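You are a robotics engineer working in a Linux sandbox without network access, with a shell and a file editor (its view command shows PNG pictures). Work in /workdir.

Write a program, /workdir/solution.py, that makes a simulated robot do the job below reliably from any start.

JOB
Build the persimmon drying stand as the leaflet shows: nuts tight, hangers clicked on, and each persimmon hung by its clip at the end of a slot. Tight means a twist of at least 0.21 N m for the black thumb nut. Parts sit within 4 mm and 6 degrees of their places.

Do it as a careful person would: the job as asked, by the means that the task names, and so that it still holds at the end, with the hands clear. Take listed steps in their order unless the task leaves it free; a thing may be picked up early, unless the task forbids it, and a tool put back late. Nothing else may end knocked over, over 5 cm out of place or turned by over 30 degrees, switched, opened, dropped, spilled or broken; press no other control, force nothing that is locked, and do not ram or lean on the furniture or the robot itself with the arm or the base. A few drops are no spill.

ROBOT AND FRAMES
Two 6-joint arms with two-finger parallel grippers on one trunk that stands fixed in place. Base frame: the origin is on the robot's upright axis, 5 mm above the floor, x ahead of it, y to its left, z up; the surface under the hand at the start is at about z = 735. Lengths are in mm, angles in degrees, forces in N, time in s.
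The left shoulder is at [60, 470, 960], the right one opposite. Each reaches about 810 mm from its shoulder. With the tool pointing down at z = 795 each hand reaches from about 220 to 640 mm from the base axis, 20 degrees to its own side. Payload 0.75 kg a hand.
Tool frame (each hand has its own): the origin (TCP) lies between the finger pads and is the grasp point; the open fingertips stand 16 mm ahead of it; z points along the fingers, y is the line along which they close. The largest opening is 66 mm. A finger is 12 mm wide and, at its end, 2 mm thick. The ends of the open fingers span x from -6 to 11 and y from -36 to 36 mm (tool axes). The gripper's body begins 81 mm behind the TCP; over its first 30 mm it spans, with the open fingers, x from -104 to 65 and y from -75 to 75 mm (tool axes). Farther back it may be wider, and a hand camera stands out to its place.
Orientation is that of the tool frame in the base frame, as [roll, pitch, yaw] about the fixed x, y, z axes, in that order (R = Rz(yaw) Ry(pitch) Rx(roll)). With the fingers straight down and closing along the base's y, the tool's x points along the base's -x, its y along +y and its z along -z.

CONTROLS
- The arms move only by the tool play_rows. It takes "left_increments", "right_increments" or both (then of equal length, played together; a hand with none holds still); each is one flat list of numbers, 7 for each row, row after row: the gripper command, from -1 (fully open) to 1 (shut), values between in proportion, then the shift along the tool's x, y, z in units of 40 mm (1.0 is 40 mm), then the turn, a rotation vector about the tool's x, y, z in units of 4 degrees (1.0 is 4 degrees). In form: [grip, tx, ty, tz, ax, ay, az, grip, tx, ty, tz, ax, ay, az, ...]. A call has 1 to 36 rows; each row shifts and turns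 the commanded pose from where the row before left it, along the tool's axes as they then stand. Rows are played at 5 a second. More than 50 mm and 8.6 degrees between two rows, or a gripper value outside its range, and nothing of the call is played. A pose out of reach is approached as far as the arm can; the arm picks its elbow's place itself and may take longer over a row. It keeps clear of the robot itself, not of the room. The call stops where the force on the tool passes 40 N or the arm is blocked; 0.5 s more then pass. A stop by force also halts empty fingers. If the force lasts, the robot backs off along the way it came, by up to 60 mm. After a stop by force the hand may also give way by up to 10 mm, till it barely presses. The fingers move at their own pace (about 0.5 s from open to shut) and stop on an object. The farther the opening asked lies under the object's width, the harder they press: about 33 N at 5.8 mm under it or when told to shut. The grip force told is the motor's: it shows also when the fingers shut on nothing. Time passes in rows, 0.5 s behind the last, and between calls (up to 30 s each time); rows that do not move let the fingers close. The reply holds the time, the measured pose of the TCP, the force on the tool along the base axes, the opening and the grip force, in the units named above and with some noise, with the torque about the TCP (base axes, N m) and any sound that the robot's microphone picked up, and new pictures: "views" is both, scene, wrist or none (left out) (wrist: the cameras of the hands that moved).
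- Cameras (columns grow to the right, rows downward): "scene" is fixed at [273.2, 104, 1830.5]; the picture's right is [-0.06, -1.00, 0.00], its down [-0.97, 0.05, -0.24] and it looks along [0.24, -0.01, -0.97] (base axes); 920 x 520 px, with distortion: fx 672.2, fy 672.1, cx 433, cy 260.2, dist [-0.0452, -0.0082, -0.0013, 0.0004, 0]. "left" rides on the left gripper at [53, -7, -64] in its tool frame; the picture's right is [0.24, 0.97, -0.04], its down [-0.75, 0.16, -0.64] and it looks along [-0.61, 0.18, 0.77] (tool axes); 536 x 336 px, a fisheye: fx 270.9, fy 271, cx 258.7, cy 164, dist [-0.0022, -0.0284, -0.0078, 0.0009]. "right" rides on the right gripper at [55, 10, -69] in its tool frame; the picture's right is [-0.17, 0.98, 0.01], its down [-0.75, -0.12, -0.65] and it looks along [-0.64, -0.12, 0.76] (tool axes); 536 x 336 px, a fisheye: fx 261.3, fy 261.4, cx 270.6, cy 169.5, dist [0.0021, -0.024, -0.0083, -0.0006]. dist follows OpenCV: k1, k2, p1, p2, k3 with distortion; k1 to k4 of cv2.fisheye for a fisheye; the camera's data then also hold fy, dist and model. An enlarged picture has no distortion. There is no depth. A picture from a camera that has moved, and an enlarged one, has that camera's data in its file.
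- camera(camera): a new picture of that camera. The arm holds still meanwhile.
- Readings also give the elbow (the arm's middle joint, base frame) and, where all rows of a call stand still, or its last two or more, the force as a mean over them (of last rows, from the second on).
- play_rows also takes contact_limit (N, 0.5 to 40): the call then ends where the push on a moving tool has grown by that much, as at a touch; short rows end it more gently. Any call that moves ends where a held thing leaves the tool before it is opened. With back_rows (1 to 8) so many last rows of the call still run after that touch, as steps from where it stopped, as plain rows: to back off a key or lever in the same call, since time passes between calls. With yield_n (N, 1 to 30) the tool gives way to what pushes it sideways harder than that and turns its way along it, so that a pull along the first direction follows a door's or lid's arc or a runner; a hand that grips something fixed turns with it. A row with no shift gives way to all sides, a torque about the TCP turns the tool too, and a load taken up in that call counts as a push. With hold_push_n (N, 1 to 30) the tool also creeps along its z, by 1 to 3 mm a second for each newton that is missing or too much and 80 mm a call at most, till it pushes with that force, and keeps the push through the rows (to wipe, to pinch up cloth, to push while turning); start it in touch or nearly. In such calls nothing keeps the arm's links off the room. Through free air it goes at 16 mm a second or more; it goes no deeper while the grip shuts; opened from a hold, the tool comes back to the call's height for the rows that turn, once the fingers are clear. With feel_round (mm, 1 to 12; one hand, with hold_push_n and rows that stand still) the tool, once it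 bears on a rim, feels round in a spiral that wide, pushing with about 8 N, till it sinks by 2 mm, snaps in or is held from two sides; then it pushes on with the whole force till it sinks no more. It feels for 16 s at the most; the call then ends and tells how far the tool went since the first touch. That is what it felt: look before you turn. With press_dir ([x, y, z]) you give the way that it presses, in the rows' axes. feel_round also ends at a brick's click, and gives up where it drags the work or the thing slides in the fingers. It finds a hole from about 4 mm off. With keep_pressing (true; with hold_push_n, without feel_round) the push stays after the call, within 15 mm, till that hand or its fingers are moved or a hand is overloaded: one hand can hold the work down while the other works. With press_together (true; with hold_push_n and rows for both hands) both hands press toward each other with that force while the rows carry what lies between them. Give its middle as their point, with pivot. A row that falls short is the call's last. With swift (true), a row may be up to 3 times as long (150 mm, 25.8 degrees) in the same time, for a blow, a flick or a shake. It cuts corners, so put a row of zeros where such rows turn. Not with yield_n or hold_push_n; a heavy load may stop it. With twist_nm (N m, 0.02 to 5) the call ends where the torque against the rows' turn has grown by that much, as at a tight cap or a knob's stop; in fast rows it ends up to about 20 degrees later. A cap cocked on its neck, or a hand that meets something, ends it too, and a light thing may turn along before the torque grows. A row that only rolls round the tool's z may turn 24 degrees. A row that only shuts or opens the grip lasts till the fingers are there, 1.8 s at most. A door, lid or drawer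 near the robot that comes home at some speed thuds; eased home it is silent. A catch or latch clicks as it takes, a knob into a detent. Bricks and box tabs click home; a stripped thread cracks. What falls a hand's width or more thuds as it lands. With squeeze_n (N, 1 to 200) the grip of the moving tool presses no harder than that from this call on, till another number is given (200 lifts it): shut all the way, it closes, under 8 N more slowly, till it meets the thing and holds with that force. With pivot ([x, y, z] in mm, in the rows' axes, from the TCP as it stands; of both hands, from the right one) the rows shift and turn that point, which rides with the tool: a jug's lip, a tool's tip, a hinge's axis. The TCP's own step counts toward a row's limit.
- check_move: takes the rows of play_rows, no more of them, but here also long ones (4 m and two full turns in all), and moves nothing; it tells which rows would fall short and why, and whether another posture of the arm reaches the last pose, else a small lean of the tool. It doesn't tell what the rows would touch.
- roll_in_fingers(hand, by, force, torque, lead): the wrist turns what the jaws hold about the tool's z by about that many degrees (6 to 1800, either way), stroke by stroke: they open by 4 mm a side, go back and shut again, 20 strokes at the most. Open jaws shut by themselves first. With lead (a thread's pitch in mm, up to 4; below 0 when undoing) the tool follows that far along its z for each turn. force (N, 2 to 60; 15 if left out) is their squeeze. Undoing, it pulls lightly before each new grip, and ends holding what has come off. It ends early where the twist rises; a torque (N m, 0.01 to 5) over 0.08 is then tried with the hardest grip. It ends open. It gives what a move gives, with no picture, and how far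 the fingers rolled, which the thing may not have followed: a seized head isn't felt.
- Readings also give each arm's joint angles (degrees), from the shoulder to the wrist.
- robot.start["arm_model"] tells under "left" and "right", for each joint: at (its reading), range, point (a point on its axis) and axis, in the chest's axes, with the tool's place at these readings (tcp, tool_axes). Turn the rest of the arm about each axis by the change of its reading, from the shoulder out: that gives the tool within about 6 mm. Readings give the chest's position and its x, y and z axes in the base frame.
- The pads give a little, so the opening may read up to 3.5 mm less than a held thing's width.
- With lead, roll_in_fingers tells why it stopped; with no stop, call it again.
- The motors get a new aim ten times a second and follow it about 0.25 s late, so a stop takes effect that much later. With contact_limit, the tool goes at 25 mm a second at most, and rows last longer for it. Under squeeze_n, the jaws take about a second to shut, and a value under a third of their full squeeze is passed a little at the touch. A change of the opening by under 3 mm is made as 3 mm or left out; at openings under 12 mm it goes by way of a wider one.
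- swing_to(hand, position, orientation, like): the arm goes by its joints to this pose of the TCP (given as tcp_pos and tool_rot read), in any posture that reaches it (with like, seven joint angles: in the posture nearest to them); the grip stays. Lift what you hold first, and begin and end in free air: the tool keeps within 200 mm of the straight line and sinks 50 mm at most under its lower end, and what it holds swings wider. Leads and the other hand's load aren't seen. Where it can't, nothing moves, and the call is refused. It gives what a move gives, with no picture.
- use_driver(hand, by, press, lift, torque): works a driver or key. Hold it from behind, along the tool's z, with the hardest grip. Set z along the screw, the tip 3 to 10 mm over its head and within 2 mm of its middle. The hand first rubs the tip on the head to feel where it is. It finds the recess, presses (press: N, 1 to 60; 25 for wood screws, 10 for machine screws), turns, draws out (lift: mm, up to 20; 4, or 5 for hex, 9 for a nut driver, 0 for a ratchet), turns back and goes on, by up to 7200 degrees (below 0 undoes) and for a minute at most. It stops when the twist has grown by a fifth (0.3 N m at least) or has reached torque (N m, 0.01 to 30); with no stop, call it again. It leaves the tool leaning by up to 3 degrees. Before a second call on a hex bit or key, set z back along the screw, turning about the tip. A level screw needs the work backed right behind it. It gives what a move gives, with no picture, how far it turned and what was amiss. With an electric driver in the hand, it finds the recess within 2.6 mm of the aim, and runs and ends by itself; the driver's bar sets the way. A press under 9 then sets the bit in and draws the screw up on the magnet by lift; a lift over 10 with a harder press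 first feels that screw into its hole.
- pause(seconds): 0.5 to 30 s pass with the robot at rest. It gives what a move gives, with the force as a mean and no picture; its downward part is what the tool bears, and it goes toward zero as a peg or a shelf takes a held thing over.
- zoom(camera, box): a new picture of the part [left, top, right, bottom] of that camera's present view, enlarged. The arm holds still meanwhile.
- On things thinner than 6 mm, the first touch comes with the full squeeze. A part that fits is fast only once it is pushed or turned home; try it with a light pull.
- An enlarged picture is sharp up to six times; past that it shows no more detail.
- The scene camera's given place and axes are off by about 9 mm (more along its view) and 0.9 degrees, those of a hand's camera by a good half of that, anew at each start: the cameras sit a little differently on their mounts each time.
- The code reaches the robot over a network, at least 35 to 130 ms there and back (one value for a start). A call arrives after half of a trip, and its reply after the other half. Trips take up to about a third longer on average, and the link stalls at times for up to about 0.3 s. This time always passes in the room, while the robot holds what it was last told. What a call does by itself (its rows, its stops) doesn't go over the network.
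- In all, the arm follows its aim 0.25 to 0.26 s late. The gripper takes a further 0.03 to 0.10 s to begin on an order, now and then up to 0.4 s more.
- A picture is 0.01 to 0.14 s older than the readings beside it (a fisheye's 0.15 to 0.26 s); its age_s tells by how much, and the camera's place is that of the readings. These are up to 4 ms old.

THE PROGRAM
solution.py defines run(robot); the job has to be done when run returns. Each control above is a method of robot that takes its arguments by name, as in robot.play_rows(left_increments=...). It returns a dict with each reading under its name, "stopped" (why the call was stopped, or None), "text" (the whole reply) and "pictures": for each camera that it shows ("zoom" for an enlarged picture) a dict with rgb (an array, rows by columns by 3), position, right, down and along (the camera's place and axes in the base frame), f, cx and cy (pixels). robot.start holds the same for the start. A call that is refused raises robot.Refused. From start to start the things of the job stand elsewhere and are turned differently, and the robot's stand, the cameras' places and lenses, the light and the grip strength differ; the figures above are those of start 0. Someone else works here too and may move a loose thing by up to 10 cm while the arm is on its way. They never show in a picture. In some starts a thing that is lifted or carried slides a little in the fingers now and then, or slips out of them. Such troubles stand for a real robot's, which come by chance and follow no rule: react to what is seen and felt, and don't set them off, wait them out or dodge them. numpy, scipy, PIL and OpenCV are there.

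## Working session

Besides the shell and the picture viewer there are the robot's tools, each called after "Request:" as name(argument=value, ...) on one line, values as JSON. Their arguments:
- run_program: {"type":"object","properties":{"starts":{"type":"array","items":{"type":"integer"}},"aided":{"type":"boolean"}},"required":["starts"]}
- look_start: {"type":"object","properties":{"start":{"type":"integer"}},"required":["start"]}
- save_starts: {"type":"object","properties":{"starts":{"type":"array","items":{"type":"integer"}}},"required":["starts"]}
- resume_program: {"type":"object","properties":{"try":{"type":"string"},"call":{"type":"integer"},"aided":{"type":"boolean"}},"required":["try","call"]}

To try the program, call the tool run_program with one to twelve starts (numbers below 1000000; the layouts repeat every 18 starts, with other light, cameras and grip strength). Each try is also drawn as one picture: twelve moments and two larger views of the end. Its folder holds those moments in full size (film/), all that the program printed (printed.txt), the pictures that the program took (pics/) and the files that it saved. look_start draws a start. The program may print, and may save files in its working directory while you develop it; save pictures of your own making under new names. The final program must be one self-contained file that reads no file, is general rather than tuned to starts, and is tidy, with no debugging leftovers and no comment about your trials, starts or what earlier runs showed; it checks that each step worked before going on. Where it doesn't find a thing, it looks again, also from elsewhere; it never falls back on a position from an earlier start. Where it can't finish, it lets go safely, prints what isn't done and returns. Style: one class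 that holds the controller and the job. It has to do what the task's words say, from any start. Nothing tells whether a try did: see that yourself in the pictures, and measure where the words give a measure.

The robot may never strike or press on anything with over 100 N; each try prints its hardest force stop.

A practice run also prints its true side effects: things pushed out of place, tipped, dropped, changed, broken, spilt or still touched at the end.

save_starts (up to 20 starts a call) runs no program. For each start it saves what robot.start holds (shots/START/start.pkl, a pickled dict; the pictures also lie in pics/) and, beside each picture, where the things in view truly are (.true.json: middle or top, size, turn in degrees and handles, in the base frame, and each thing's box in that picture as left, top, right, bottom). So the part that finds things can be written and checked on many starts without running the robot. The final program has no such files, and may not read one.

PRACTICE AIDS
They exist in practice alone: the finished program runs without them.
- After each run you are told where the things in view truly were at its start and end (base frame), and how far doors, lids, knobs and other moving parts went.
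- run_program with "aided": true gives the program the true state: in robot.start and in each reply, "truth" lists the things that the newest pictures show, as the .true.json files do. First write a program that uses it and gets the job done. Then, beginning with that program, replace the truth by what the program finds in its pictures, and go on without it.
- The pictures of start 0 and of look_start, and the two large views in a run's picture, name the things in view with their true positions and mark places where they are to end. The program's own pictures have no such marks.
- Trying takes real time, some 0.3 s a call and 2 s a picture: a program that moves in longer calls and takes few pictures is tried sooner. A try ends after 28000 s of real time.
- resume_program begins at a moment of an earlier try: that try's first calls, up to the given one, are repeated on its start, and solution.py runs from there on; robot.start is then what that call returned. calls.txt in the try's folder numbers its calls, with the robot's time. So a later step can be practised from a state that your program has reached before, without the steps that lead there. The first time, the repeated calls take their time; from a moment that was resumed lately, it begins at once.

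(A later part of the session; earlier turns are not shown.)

```bash
cd /workdir; wc -l src/*.py; cat src/10_geo.py src/20_shapes.py
```

```text
  162 src/10_geo.py
  124 src/20_shapes.py
  142 src/30_vision.py
  191 src/40_state.py
  206 src/50_seeing.py
  189 src/60_moving.py
  166 src/70_handling.py
  128 src/80_job.py
    3 src/90_run.py
 1311 total
"""Builds the persimmon drying stand: posts, beam, thumb nuts, hangers and persimmons.

One Kalman filter holds the places of all parts and cameras and the errors of the joint readings. It is fed by
fitting the parts' edges to the pictures. Lengths are in mm, angles in degrees, forces in N.
"""
from functools import lru_cache
from itertools import product

import cv2
import numpy as np
from scipy.spatial import ConvexHull
from scipy.spatial.transform import Rotation

RAD = np.pi / 180
X, Y, UP = np.eye(3)


# ---------------------------------------------------------------------------------------------------- poses

def unit(v):
    v = np.asarray(v, float)
    return v / np.maximum(np.linalg.norm(v, axis=-1, keepdims=True), 1e-12)


def turn(vector):
    """Rotation matrix of a rotation vector."""
    return cv2.Rodrigues(RAD * np.asarray(vector, float))[0]


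def turn_of(matrix):
    """Rotation vector of a rotation or a pose."""
    return Rotation.from_matrix(matrix[:3, :3]).as_rotvec(degrees=True)


def pose(position=(0, 0, 0), rotation=None):
    out = np.eye(4)
    out[:3, 3] = position
    if rotation is not None:
        out[:3, :3] = rotation
    return out


def flat_pose(x, y, z, yaw=0.0):
    return pose((x, y, z), turn(yaw * UP))


def inverse(T):
    return pose(-T[:3, :3].T @ T[:3, 3], T[:3, :3].T)


def carry(T, points):
    return np.asarray(points, float) @ T[:3, :3].T + T[:3, 3]


def shifted(T, shift):
    return pose(shift) @ T


def yaw_of(T):
    return np.degrees(np.arctan2(T[1, 0], T[0, 0]))


def tilt_of(T):
    return np.degrees(np.arccos(np.clip(T[2, 2], -1, 1)))


def wrap(angle, period=360.0):
    return (angle + period / 2) % period - period / 2


def gap(A, B):
    """Distance and angle between two poses."""
    cosine = ((A[:3, :3] * B[:3, :3]).sum() - 1) / 2
    return np.linalg.norm(A[:3, 3] - B[:3, 3]), np.degrees(np.arccos(np.clip(cosine, -1, 1)))


def blend(A, B, t):
    return pose(A[:3, 3] + t * (B[:3, 3] - A[:3, 3]), A[:3, :3] @ turn(t * turn_of(A[:3, :3].T @ B[:3, :3])))


def tool_axes(heading, lean=0.0, bank=0.0):
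    """Fingers down and closing across the heading, their tips leaning out along it and banked to its left."""
    return turn(heading * UP) @ turn(bank * X) @ turn((180 - lean) * Y)


def ramp(value, low, high):
    return np.clip((value - low) / (high - low), 0, 1)


# ----------------------------------------------------------------------------------------------------- arms

SIDE = {'left': 1, 'right': -1}
OTHER = {'left': 'right', 'right': 'left'}
SHOULDER = {hand: np.array([60.0, 470.0 * side, 960.0]) for hand, side in SIDE.items()}
LINKS = np.array([[0, 0, 0], [59.7, 0, 300], [300, 0, 0], [0, 0, 0], [199.8, 0, 0], [0, 0, 0]])
AXES = np.array([UP, Y, Y, X, Y, X])
ZERO = np.array([0, 0, 90.0, 0, 0, 0])
FLANGE = turn(90 * Y)
LIMITS = np.array([[-150, -60, 24, -95, 12, -168], [150, 68, 150, 95, 120, 168]])
STOPS = np.array([[-170, -100, 8, -170, 5, -174], [170, 69.4, 170, 170, 125, 174]])
# How far the command runs ahead of a joint that turns backward or forward against its friction.
SLACK = np.array([[-0.12, -2.7, -0.7, -0.1, -0.2, -0.1], [0.12, -0.25, -0.1, 0.1, 0.2, 0.1]])
STIR = np.array([0.03, 0.15, 0.08, 0.1, 0.1, 0.15])  # the least turn that is worth asking of each joint
STIFFNESS = np.array([2.9, 4.6, 4.0, 1.5, 2.0, 0.5])  # N m per degree


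def chain(hand, q):
    """Tool pose, and each joint's point and axis, at these joint angles."""
    R, p, points, axes = np.eye(3), SHOULDER[hand], [], []
    for angle, axis, link in zip(q - ZERO, AXES, LINKS):
        points.append(p)
        axes.append(R @ axis)
        R = R @ turn(axis * angle)
        p = p + R @ link
    return pose(p, R @ FLANGE), np.array(points), np.array(axes)


def forward(hand, q):
    return chain(hand, q)[0]


def backward(hand, T):
    """Joint angles for tool poses, elbow up and wrist bent down; the arm is stretched toward a pose out of reach."""
    w = T[..., :3, 3] - LINKS[4, 0] * T[..., :3, 2] - SHOULDER[hand]
    upper, fore, d = np.linalg.norm(LINKS[1]), LINKS[2, 0], np.linalg.norm(w, axis=-1)
    crook = np.arctan2(LINKS[1, 0], LINKS[1, 2])
    q1 = np.arctan2(w[..., 1], w[..., 0])
    q2 = np.arccos(w[..., 2] / d) - np.arccos(np.minimum((upper**2 + d * d - fore**2) / (2 * upper * d), 1)) - crook
    q3 = np.arccos(np.clip((d * d - upper**2 - fore**2) / (2 * upper * fore), -1, 1)) + crook
    undone = Rotation.from_euler('zy', np.column_stack([np.ravel(-q1), np.ravel(np.pi / 2 - q2 - q3)])).as_matrix()
    W = undone.reshape(*w.shape, 3) @ T[..., :3, :3] @ FLANGE.T
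    return np.degrees(np.stack([q1, q2, q3, np.arctan2(W[..., 1, 0], -W[..., 2, 0]),
                                np.arccos(np.clip(W[..., 0, 0], -1, 1)), np.arctan2(W[..., 0, 1], W[..., 0, 2])], -1))


def strain(q):
    """How awkward postures are; endless beyond the joints' limits."""
    room = np.minimum(q - LIMITS[0], LIMITS[1] - q)
    return np.where(room > 0, np.exp(-np.abs(room) / [10, 6, 18, 15, 14, 8]), np.inf).sum(-1)


def jacobian(hand, q, point):
    """Shift of a point that rides with the tool, and the tool's turn, for a degree of each joint."""
    _, points, axes = chain(hand, q)
    return np.vstack([RAD * np.cross(axes, point - points).T, axes.T])


def burden(hand, q):
    """The shoulder's sag and friction grow with the arm's reach."""
    return np.array([1, np.linalg.norm((carry(forward(hand, q), -100 * UP) - SHOULDER[hand])[:2]) / 500, 1, 1, 1, 1])


def give(hand, q, force):
    """How far the command has to lie beyond the joints for the tool to press with a force."""
    return jacobian(hand, q, forward(hand, q)[:3, 3])[:3].T @ force / (1000 * RAD * STIFFNESS)


def read_pose(reply, hand):
    rotation = Rotation.from_euler('xyz', reply[hand + '_tool_rot'], degrees=True)
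    return pose(reply[hand + '_tcp_pos'], rotation.as_matrix())


# --------------------------------------------------------------------------------------------------- shapes

AIR, PALE, BROWN, ORANGE, GREEN, BLACK, HOLE, WHITE, STEEL, FINGER, HIDDEN = range(11)


def solid(corners, material):
    """A convex body: its corners, face planes, and edges with the normals of their two faces."""
    corners = np.asarray(corners, float)
    hull = ConvexHull(corners)
    planes, edges, normals = hull.equations, [], []
    for i, neighbours in enumerate(hull.neighbors):
        for k, j in enumerate(neighbours):
            if i < j and planes[i, :3] @ planes[j, :3] < 0.9995:
                edges.append(np.delete(hull.simplices[i], k))
                normals.append(planes[[i, j], :3])
    middle = (corners.min(0) + corners.max(0)) / 2
    return dict(corners=corners, triangles=corners[hull.simplices], planes=np.unique(planes.round(5), axis=0),
                edges=np.array(edges), normals=np.array(normals), material=material, middle=middle,
                radius=np.linalg.norm(corners - middle, axis=1).max())


def box(length, width, low, high, material, x=0.0):
    return solid(list(product((x - length / 2, x + length / 2), (-width / 2, width / 2), (low, high))), material)


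def lathe(rings, sides, material, x=0.0):
    """A body through regular polygons, given as (height, radius)."""
    angles = (np.arange(sides) + 0.5) * 2 * np.pi / sides
    return solid([(x + r * np.cos(a), r * np.sin(a), z) for z, r in rings for a in angles], material)


def skin(solids, spacing):
    """Points all over some bodies."""
    points = []
    for a, b, c in np.concatenate([s['triangles'] for s in solids]):
        n = int(max(np.linalg.norm([b - a, c - a, c - b], axis=1)) / spacing) + 1
        points += [a + (i * (b - a) + j * (c - a)) / n for i in range(n + 1) for j in range(n + 1 - i)]
    points = np.array(points)
    thinned = points[np.unique(np.round(points / spacing), axis=0, return_index=True)[1]]
    return np.concatenate([thinned] + [s['corners'] for s in solids])


# The kit at its nominal size; the filter finds the common scale.
SPAN, PITCH = 135.0, 72.0
SOLE_TOP, TENON, POST_TOP, STUD = 26.0, 21.3, 104.0, 31.2
BEAM_TOP, NOTCH_FLOOR, NOTCH = 22.0, 17.0, 30.0
PLATE_LOW, PLATE_TOP, SLOT_END, HANGER_END = 15.1, 19.1, 46.5, 72.4
STEM, HEAD_LOW, HEAD_TOP = 2.5, 66.0, 76.0
LANDS = [-155] + [k * PITCH + s * NOTCH / 2 for k in (-1, 0, 1) for s in (-1, 1)] + [155]
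PRONG = [(SLOT_END, 3.1, PLATE_TOP), (62.5, 3.1, PLATE_TOP), (HANGER_END, 7.1, PLATE_LOW + 1),
         (HANGER_END, 14, PLATE_LOW + 1), (62.5, 14, PLATE_TOP), (SLOT_END, 14, PLATE_TOP)]
LEG = [(17.9, 0), (17.9, PLATE_LOW), (14.4, PLATE_LOW), (14.4, 3), (16.5, 0)]
STUD_TOP = POST_TOP + STUD
SHAPES = {
    'sole': [box(330, 160, 0, SOLE_TOP, BROWN)]
    + [box(21, 21, SOLE_TOP - 1, SOLE_TOP + 0.03, HOLE, s * SPAN) for s in (-1, 1)],
    'block': [box(120, 70, 0, 26, BROWN)],
    'post': [lathe([(-TENON, 11.6), (1.8 - TENON, 14.1), (0, 14.1)], 4, PALE), box(26, 26, 0, POST_TOP, PALE),
             lathe([(POST_TOP, 3.7), (STUD_TOP - 3, 3.9), (STUD_TOP, 1.8)], 16, STEEL)],
    'beam': [box(310, 28, 0, NOTCH_FLOOR, PALE)]
    + [box(b - a, 28, NOTCH_FLOOR, BEAM_TOP, PALE, (a + b) / 2) for a, b in zip(LANDS[::2], LANDS[1::2])]
    + [lathe([(BEAM_TOP - 1, 4.6), (BEAM_TOP + 0.03, 4.6)], 16, HOLE, s * SPAN) for s in (-1, 1)],
    'nut': [lathe([(4, 15.05), (16, 15.05)], 10, BLACK), lathe([(15, 4.4), (16.03, 4.4)], 16, HOLE),
            lathe([(0, 9), (4, 9)], 16, STEEL)],
    'hanger': [box(2 * SLOT_END, 28, PLATE_LOW, PLATE_TOP, GREEN), box(26.2, 16.2, PLATE_TOP, 32.2, GREEN)]
    + [solid([(s * x, y, z) for x, z in LEG for y in (-14, 14)], GREEN) for s in (-1, 1)]
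    + [solid([(s * x, t * y, z) for x, y, top in PRONG for z in (PLATE_LOW, top)], GREEN)
       for s, t in product((-1, 1), repeat=2)],
    'persimmon': [lathe([(0, 11.6), (6.7, 23.4), (18, 27.8), (31, 28), (44, 23.3), (49.5, 10)], 28, ORANGE),
                  lathe([(45, 21), (48, 21), (51, 4)], 8, HIDDEN),
                  lathe([(50, STEM), (HEAD_LOW, STEM)], 12, WHITE),
                  lathe([(HEAD_LOW, 7.42), (HEAD_TOP, 7.42)], 20, WHITE)],
}

TIP = 16.0
# Cross-sections of a finger in the tool's frame: z, and the ranges of x and of y outward from half the opening.
SECTIONS = [(TIP, (-1.5, 8.5), (-0.1, 1.5)), (-18, (-14.3, 15), (3.4, 16.7)), (-33, (-21, 35), (5, 25)),
            (-46, (-21, 35), (6, 26)), (-85, (-18, 22), (8, 28))]
FINGERS = {s: [solid([(x, s * y, z) for z, xs, ys in sections for x in xs for y in ys], material)
               for sections, material in ((SECTIONS[:2], FINGER), (SECTIONS[1:], HIDDEN))] for s in (-1, 1)}
PALM = [box(64, 150, -115, -81, HIDDEN), box(70, 80, -215, -115, HIDDEN), box(72, 50, -150, -81, HIDDEN, -70)]
BRACKET = [box(38, 52, -100, -60, HIDDEN, 50)]
PLINTH = ([box(400, 1400, 600, 836, HIDDEN, 3)], np.eye(4))
LIMB = [box(1, 1, 0, 1, HIDDEN)]
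FINGER_SKIN = {s: skin(finger, 6) for s, finger in FINGERS.items()}
PALM_SKIN = skin(PALM + BRACKET, 14)
SKINS = {kind: skin(solids, 8) for kind, solids in SHAPES.items()}


def distance(bodies, points, far=60.0):
    """How near the points come to (solids, placement) pairs; below zero if one is inside."""
    least = far
    for solids, T in bodies:
        inner, scale = carry(np.linalg.inv(T), points), np.linalg.norm(T[:3, 0])
        for s in solids:
            near = inner[((inner - s['middle'])**2).sum(1) < (s['radius'] + max(least, 0))**2]
            if len(near):
                least = min(least, scale * (near @ s['planes'][:, :3].T + s['planes'][:, 3]).max(1).min())
    return least


def cast(bodies, rays):
    """First hit of each ray from the origin on (solids, placement) pairs: range, normal and material."""
    reach, normal, material = np.full(len(rays), 1e6), np.zeros((len(rays), 3)), np.zeros(len(rays), int)
    for solids, T in bodies:
        back = np.linalg.inv(T)
        eye, ways = back[:3, 3], rays @ back[:3, :3].T
        square = (ways * ways).sum(1)
        for s in solids:
            to = s['middle'] - eye
            near = np.flatnonzero(to @ to - (ways @ to)**2 / square < s['radius']**2)
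            if not len(near):
                continue
            slope = ways[near] @ s['planes'][:, :3].T
            slope[np.abs(slope) < 1e-9] = 1e-9
            t = -(s['planes'][:, :3] @ eye + s['planes'][:, 3]) / slope
            enter = np.where(slope < 0, t, -1e9)
            face, first = enter.argmax(1), enter.max(1)
            hit = (first < np.where(slope > 0, t, 1e9).min(1)) & (first > 0) & (first < reach[near])
            reach[near[hit]], material[near[hit]] = first[hit], s['material']
            normal[near[hit]] = unit(s['planes'][face[hit], :3] @ T[:3, :3].T)
    return reach, normal, material
```

```bash
cd /workdir; cat src/00* 2>/dev/null; ls src; cat src/30_vision.py src/40_state.py
```

```text
10_geo.py
20_shapes.py
30_vision.py
40_state.py
50_seeing.py
60_moving.py
70_handling.py
80_job.py
90_run.py
# ------------------------------------------------------------------------------------------------- pictures

def camera_pose(picture):
    u, _, vt = np.linalg.svd(np.column_stack([picture['right'], picture['down'], picture['along']]))
    return pose(picture['position'], u @ vt)


def project(lens, points):
    """Pixels of points that are given in the camera's frame."""
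    x, y, z = np.moveaxis(np.asarray(points, float), -1, 0)
    if lens.get('model') == 'fisheye':
        r = np.maximum(np.hypot(x, y), 1e-9)
        t = np.minimum(np.arctan2(r, z), 1.45)
        k = t * np.polyval([*lens['dist'][::-1], 1], t * t) / r
    else:
        k = 1 / np.maximum(z, 1.0)
        if lens.get('model') == 'radial':
            r2 = np.minimum((x * x + y * y) * k * k, 1.5)
            k = k * (1 + lens['dist'][0] * r2 + lens['dist'][1] * r2 * r2)
    return np.stack([lens['cx'] + lens['f'] * k * x, lens['cy'] + lens.get('fy', lens['f']) * k * y], -1)


def in_view(lens, points, border=3):
    pixels, size = project(lens, points), np.array(lens['rgb'].shape[1::-1])
    return (points[..., 2] > 15) & (pixels > border).all(-1) & (pixels < size - 1 - border).all(-1)


def colours_at(picture, pixels, blur):
    """The picture's colours at an array of rows of pixels, blurred over about that many pixels."""
    level = 2**int(np.clip(np.round(np.log2(blur)), 0, 3))
    blurred = picture.setdefault('blurred', {})
    if level not in blurred:
        blurred[level] = cv2.GaussianBlur(picture['rgb'].astype(np.float32), (0, 0), 0.7 * level)
    return cv2.remap(blurred[level], pixels.astype(np.float32), None, cv2.INTER_LINEAR, borderMode=cv2.BORDER_REPLICATE)


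def likeness(picture, colours, material):
    """How much colours look like a material."""
    r, g, b = np.moveaxis(colours, -1, 0)
    total, top = r + g + b + 12, np.maximum(np.maximum(r, g), b)
    light = top / picture['light']
    if material in (PALE, BROWN, ORANGE):
        return ramp((r - b) / total, 0.04, 0.12) * ramp((r - g) / total, -0.05, -0.01)
    if material == GREEN:
        return ramp((g - r) / total, 0.08, 0.16) * ramp((g - b) / total, 0.08, 0.17)
    if material == BLACK:
        return ramp(light, 0.62, 0.38) * ramp(np.abs(g - r) / total, 0.3, 0.15)
    if material in (HOLE, FINGER):
        return ramp(light, 1.1, 0.5)
    if material == WHITE:
        return ramp(np.minimum(np.minimum(r, g), b) / (top + 1), 0.55, 0.75) * ramp(light, 0.5, 0.9)
    return np.ones_like(r)


def fitness(picture, before, after, sides):
    """How well the colours on the two sides of edges (a row for each edge) go with the materials expected there."""
    out = np.ones(before.shape[:-1])
    for pair in np.unique(sides, axis=0):
        rows = (sides == pair).all(1)
        for colours, own, opposite in ((before[rows], *pair), (after[rows], *pair[::-1])):
            if own != AIR:
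                out[rows] *= 0.1 + 0.9 * likeness(picture, colours, own)
            elif opposite not in (STEEL, WHITE):
                out[rows] *= 1 - 0.55 * likeness(picture, colours, opposite)
    return out


def contrast(before, after):
    step = ((after - before)**2).sum(-1) / ((before + after).sum(-1) * 2 / 3 + 16)
    return step / (step + 0.36)


def outline(picture, solids, T, scenery=None, spacing=3.0, most=300):
    """Marks on a body's visible edges: the point, its pixel, the way across the edge and the materials on both sides."""
    eye, ends = np.linalg.inv(T)[:3, 3], []
    for s in solids:
        pairs = s['corners'][s['edges']]
        front = np.einsum('efk,ek->ef', s['normals'], eye - pairs[:, 0]) > 0
        sharp = (s['normals'][:, 0] * s['normals'][:, 1]).sum(1) < 0.6
        ends.append(pairs[(front[:, 0] != front[:, 1]) | (front.all(1) & sharp)])
    ends = np.concatenate(ends)
    seen = project(picture, carry(T, ends))
    count = np.clip(np.linalg.norm(seen[:, 1] - seen[:, 0], axis=1) / spacing, 1, 150).astype(int)
    edge = np.repeat(np.arange(len(ends)), count)
    way = ends[edge, 1] - ends[edge, 0]
    points = ends[edge, 0] + np.concatenate([(np.arange(n) + 0.5) / n for n in count])[:, None] * way
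    keep = some_of(np.flatnonzero(in_view(picture, carry(T, points))), 3 * most)
    there, ahead = carry(T, points[keep]), carry(T, points[keep] + 0.1 * unit(way[keep]))
    pixels = project(picture, there)
    across = unit(project(picture, ahead) - pixels)[:, ::-1] * [1, -1]
    beside = np.concatenate([pixels - 0.1 * across, pixels + 0.1 * across]) - [picture['cx'], picture['cy']]
    hits = cast(scenery or [(solids, T)], unit(np.column_stack([beside, np.full(len(beside), picture['f'])])))
    reach, normal, material = (a.reshape(2, len(there), *a.shape[1:]) for a in hits)
    if solids[0]['material'] == FINGER:
        material[material < FINGER] = AIR
    visible = (np.abs(reach.min(0) - np.linalg.norm(there, axis=1)) < 1) & (material != HIDDEN).all(0)
    visible &= ~((material == FINGER).any(0) & (material == BLACK).any(0))
    differs = (material[0] != material[1]) | (np.abs(reach[0] - reach[1]) > 2) | ((normal[0] * normal[1]).sum(1) < 0.8)
    keep = some_of(np.flatnonzero(visible & differs), most)
    return dict(points=there[keep], pixels=pixels[keep], across=across[keep], sides=material[:, keep].T)


def some_of(items, most):
    return items[np.linspace(0, len(items) - 1, min(most, len(items))).astype(int)]


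def edges_near(picture, marks, span):
    """For each mark the five likeliest edges within a span of pixels across it: their offsets and strengths."""
    coarse = max(1.0, span / 14)
    offsets = coarse * np.arange(-span / coarse - 3.5, span / coarse + 3.6, 0.5)
    at = marks['pixels'][:, None] + offsets[:, None] * marks['across'][:, None]
    along = coarse * marks['across'][:, None, ::-1] * [1, -1]
    line = sum(colours_at(picture, at + k * along, coarse) for k in (-1.2, 0, 1.2)) / 3
    step = np.linalg.norm(line[:, 8:-4] - line[:, 4:-8], axis=2)
    left, middle, right = step[:, :-2], step[:, 1:-1], step[:, 2:]
    peak = (middle >= left) & (middle > right)
    where = offsets[7:-7] + peak * coarse * 0.25 * (left - right) / np.minimum(left - 2 * middle + right, -1e-6)
    strength = peak * contrast(line[:, 5:-9], line[:, 9:-5])
    strength *= fitness(picture, line[:, 2:-12], line[:, 12:-2], marks['sides'])
    best = np.argsort(-strength, axis=1)[:, :5]
    return np.take_along_axis(where, best, 1), np.take_along_axis(strength, best, 1)


def match_edges(slopes, where, strength, weight, wide, narrow, starts):
    """Finds the state, with a unit normal prior, that moves the marks onto edges.

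    The tolerance of each mark shrinks from wide to narrow. Gives the best state that any of the starts leads to,
    its information matrix and how well each mark is met.
    """
    states, trust = starts, weight * np.minimum(1, 2 * strength.max(1))
    for t in np.linspace(0, 1.2, 11):
        sigma = wide * (narrow / wide)**min(t, 1)
        share = strength * np.exp(-0.5 * ((where - (states @ slopes.T)[..., None]) / sigma[:, None])**2)
        total = share.sum(2)
        pull = slopes.T * (trust * total / (total + 0.15) / sigma**2)[:, None]
        information = pull @ slopes + np.eye(slopes.shape[1])
        states = np.linalg.solve(information, pull @ ((share * where).sum(2) / (total + 1e-9))[..., None])[..., 0]
    met = (strength * np.exp(-0.5 * ((where - (states @ slopes.T)[..., None]) / (1.7 * narrow[:, None]))**2)).max(2)
    best = np.argmax(met @ weight / weight.sum() - 0.004 * (states**2).sum(1))
    return states[best], information[best], met[best]


# -------------------------------------------------------------------------------------------------- the job

COUNT = {'sole': 1, 'beam': 1, 'persimmon': 6, 'post': 2, 'block': 1, 'hanger': 3, 'nut': 2}
# The turn about its upright axis after which a part looks the same.
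PERIOD = {'sole': 180, 'beam': 180, 'persimmon': 15, 'post': 90, 'block': 180, 'hanger': 180, 'nut': 36}
TABLE_HEIGHT = 738.0
WORK_AREA = np.array([[195.0, -570.0], [830.0, 570.0]])
ON_TABLE = np.array([1, 1, 0.02, 0.01, 0.01, 1])
IN_HAND = np.array([1.5, 0.3, 1.5, 1, 2.5, 1])
HOME = np.array([350.0, 0.0])
MAKESHIFT = 5.0  # the cost of a grip that only serves to bring a part nearer
# Where parts may be pinched: the point, the line along which the fingers close, the width, and a cost.
GRIPS = {
    'post': [((0, 0, z), axis, 26, cost) for z, cost in ((55, 0), (72, 0.2), (88, 0.5)) for axis in (X, Y)],
    'beam': [((0, 0, 11), Y, 28, 0)],
    'nut': [((0, 0, 10.5), turn(a * UP) @ X, 28.5, 0) for a in range(0, 180, 36)],
    'hanger': [((0, 0, 28), X, 26, 0), ((0, 0, 28), Y, 16, 0)] + [((x, 0, 15), Y, 28, MAKESHIFT) for x in (-52, -32, 32, 52)],
    'persimmon': [((0, 0, 73), turn(a * UP) @ X, 15, 0) for a in range(0, 180, 15)],
}
PAD = np.array([3.0, 0.0, 12.0])  # the point of the tool with which the fingers pinch
FRUIT_SQUEEZE = 7.0
GAPE = 16.0  # how much wider than a part the fingers open
BACK_OFF = pose(-50 * UP)
LIFT = 38 * UP
# Views from above all things for the left hand, mirrored for the right: x, y, height, heading, lean, bank.
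SURVEY = [(400, 170, 240, -35, 25, 0), (430, 340, 250, -10, 0, 0), (350, 330, 250, 0, 35, 0),
          (370, 20, 230, 0, 15, -28), (400, 200, 240, 55, 0, 0), (440, 260, 230, -30, -25, 0),
          (520, 250, 240, -85, 10, 20), (500, 330, 240, -150, -5, 0)]


def kind_of(name):
    return name.split()[0]


@lru_cache
def grips(kind, scale, down):
    """Ways to hold a part for which this direction is down: poses of the tool in its frame, widths and costs."""
    out = []
    for (point, axis, width, cost), sign, lean in product(GRIPS[kind], (-1, 1), range(-70, 71, 5)):
        across = sign * axis
        if abs(across @ down) < 0.35:
            along = turn(lean * across) @ unit(down - (across @ down) * across)
            R = np.column_stack([np.cross(across, along), across, along])
            pad = PAD * UP if kind == 'nut' else PAD
            out.append((pose(scale * np.array(point) - R @ pad, R), scale * width, cost + (lean / 55)**2))
    return out


class StandBuilder:
    """Controller and job. A step that does not work out raises RuntimeError, and is tried again from a fresh look."""

    def __init__(self, robot):
        self.robot, self.reply = robot, robot.start
        self.lenses = robot.start['pictures']
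        self.random = np.random.default_rng(0)
        self.joints = {hand: backward(hand, read_pose(robot.start, hand)) for hand in SIDE}
        self.aim = dict(self.joints)
        self.slack = {hand: SLACK.copy() for hand in SIDE}
        self.sense = {hand: np.zeros(6, int) for hand in SIDE}  # 1 for the joints that last turned forward
        self.jaws = {hand: -1.0 for hand in SIDE}
        self.bias = {hand: np.zeros(6) for hand in SIDE}
        self.last_view = {hand: forward(hand, self.joints[hand]) for hand in SIDE}
        self.scale = 1.0
        self.fitted = {}
        self.parts = [kind if n == 1 else f'{kind} {i + 1}' for kind, n in COUNT.items() for i in range(n)]
        frames = ['table', 'scene camera', *self.parts]
        frames += [hand + piece for hand in SIDE for piece in ('', ' shoulder', ' camera', ' joints')]
        self.slot = {name: slice(6 * i + 1, 6 * i + 7) for i, name in enumerate(frames)}
        self.covariance = 1e-6 * np.eye(6 * len(frames) + 1)
        self.corrections = np.zeros(len(self.covariance))
        self.parent, self.local = {}, {}
        self.put('table', None, flat_pose(0, 0, TABLE_HEIGHT))
        self.put('scene camera', None, camera_pose(self.lenses['scene']))
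        for hand in SIDE:
            self.put(hand + ' shoulder', None, pose(SHOULDER[hand]))
            self.put(hand + ' camera', hand, inverse(read_pose(robot.start, hand)) @ camera_pose(self.lenses[hand]))
        self.doubt_everything()

    # ---- what is known: a tree of frames, each with six entries in the filter's state; entry 0 is the kit's scale

    def put(self, name, parent, local, spread=0.0):
        """Sets a frame anew, at a pose in its parent."""
        self.parent[name], self.local[name] = parent, local
        self.covariance[self.slot[name]] = self.covariance[:, self.slot[name]] = 0
        self.doubt(name, np.maximum(spread, 1e-3))

    def doubt(self, name, spread):
        """A frame may have shifted and turned by about that much, along and about its parent's axes."""
        axes = np.kron(np.eye(2), self.local[name][:3, :3] if name in self.local else np.eye(3))
        self.covariance[self.slot[name], self.slot[name]] += axes.T @ np.diag(np.ones(6) * spread)**2 @ axes

    def doubt_everything(self):
        self.covariance = 1e-6 * np.eye(len(self.covariance))
        self.covariance[0, 0] = 0.05**2
        self.doubt('table', [0, 0, 8, 0.05, 0.05, 0])
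        self.doubt('scene camera', [10, 10, 12, 0.9, 0.9, 0.9])
        for hand in SIDE:
            self.put(hand, hand + ' shoulder', np.eye(4))
            self.doubt(hand + ' shoulder', [5, 4, 3, 0.5, 0.5, 0])
            self.doubt(hand + ' joints', [0.9, 0.6, 0.8, 2.5, 2.5, 3])
            self.doubt(hand + ' camera', [5, 5, 5, 0.5, 0.5, 0.5])
        for name in self.known():
            self.doubt(name, 20 * ON_TABLE + (kind_of(name) == 'post'))

    def forget(self, name):
        self.parent.pop(name, None)

    def known(self, kind=None):
        return [name for name in self.parts if name in self.parent and kind in (None, kind_of(name))]

    def remember(self):
        return dict(self.parent), dict(self.local), dict(self.bias), self.scale, self.corrections, self.covariance.copy()

    def recall(self, memory):
        self.parent, self.local, self.bias = (dict(table) for table in memory[:3])
        self.scale, self.corrections, self.covariance = memory[3], memory[4], memory[5].copy()

    def correct(self, change):
        self.scale += change[0]
        self.corrections = self.corrections + change
        for name in self.local:
            step = change[self.slot[name]]
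            self.local[name] = self.local[name] @ pose(step[:3], turn(step[3:]))
        for hand in SIDE:
            self.bias[hand] = self.bias[hand] + change[self.slot[hand + ' joints']]

    def drift(self, joints):
        """What the joints' biases don't explain of a hand's place changes as the hand moves."""
        for hand in SIDE:
            now = forward(hand, joints[hand])
            shift, angle = gap(now, self.last_view[hand])
            kept = np.exp(-shift / 200 - angle / 60)
            self.last_view[hand], self.local[hand] = now, blend(np.eye(4), self.local[hand], kept)
            self.covariance[self.slot[hand]] *= kept
            self.covariance[:, self.slot[hand]] *= kept
            self.doubt(hand, np.sqrt(1 - kept**2) * np.repeat([0.6, 0.15], 3) + np.repeat([0.06, 0.04], 3))

    def where(self, name, joints=None):
        if name in SIDE:
            return self.mounting(name) @ forward(name, (joints or self.joints)[name] + self.bias[name]) @ self.local[name]
        return self.where(self.parent[name], joints) @ self.local[name] if self.parent[name] else self.local[name]

    def mounting(self, hand):
        return self.local[hand + ' shoulder'] @ pose(-SHOULDER[hand])

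    def angles(self, hand, T):
        """The joint readings at which a hand truly has this pose."""
        return backward(hand, inverse(self.mounting(hand)) @ T @ inverse(self.local[hand])) - self.bias[hand]

    def twists(self, name, joints):
        """How a frame moves for each entry of the state: shift at the base's origin, and turn in radians."""
        out = self.twists(self.parent[name], joints) if self.parent[name] else np.zeros((6, len(self.covariance)))
        if name in SIDE:
            _, points, axes = chain(name, joints[name] + self.bias[name])
            out[:, self.slot[name + ' joints']] = RAD * np.vstack([np.cross(points, axes).T, axes.T])
        T = self.where(name, joints)
        R = T[:3, :3]
        out[:, self.slot[name]] = np.block([[R, RAD * np.cross(T[:3, 3], R.T).T], [0 * R, RAD * R]])
        return out

    def sized(self, T):
        return pose(T[:3, 3], self.scale * T[:3, :3])

    def point(self, name, nominal):
        """Where points of a part's nominal shape are."""
        return carry(self.sized(self.where(name)), nominal)

    def bodies(self, names, moment=None):
        """The solids of parts and hands with their placements, now or at the moment of a picture."""
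        out = []
        for name in names:
            T = self.where(name, moment and moment['joints'])
            if name in SIDE:
                opening = moment['openings'][name] if moment else self.opening(name)
                out += [(FINGERS[s], T @ pose(s * opening / 2 * Y)) for s in FINGERS]
            else:
                out.append((SHAPES[kind_of(name)], self.sized(T)))
        return out

    def scenery(self, picture):
        """All that may hide something in a picture, in its camera's frame."""
        joints, bodies = picture['joints'], self.bodies([*self.known(), *SIDE], picture)
        for hand in SIDE:
            bodies.append((PALM if picture['camera'] == hand + ' camera' else PALM + BRACKET, self.where(hand, joints)))
            points = carry(self.mounting(hand), chain(hand, joints[hand] + self.bias[hand])[1])
            for a, b in zip(points[1:3], points[2:4]):
                across = 85 * unit(np.cross(b - a, UP))
                bodies.append((LIMB, pose(a, np.column_stack([across, np.cross(unit(b - a), across), b - a]))))
        view = inverse(self.where(picture['camera'], joints))
        return [(solids, view @ T) for solids, T in bodies]
```

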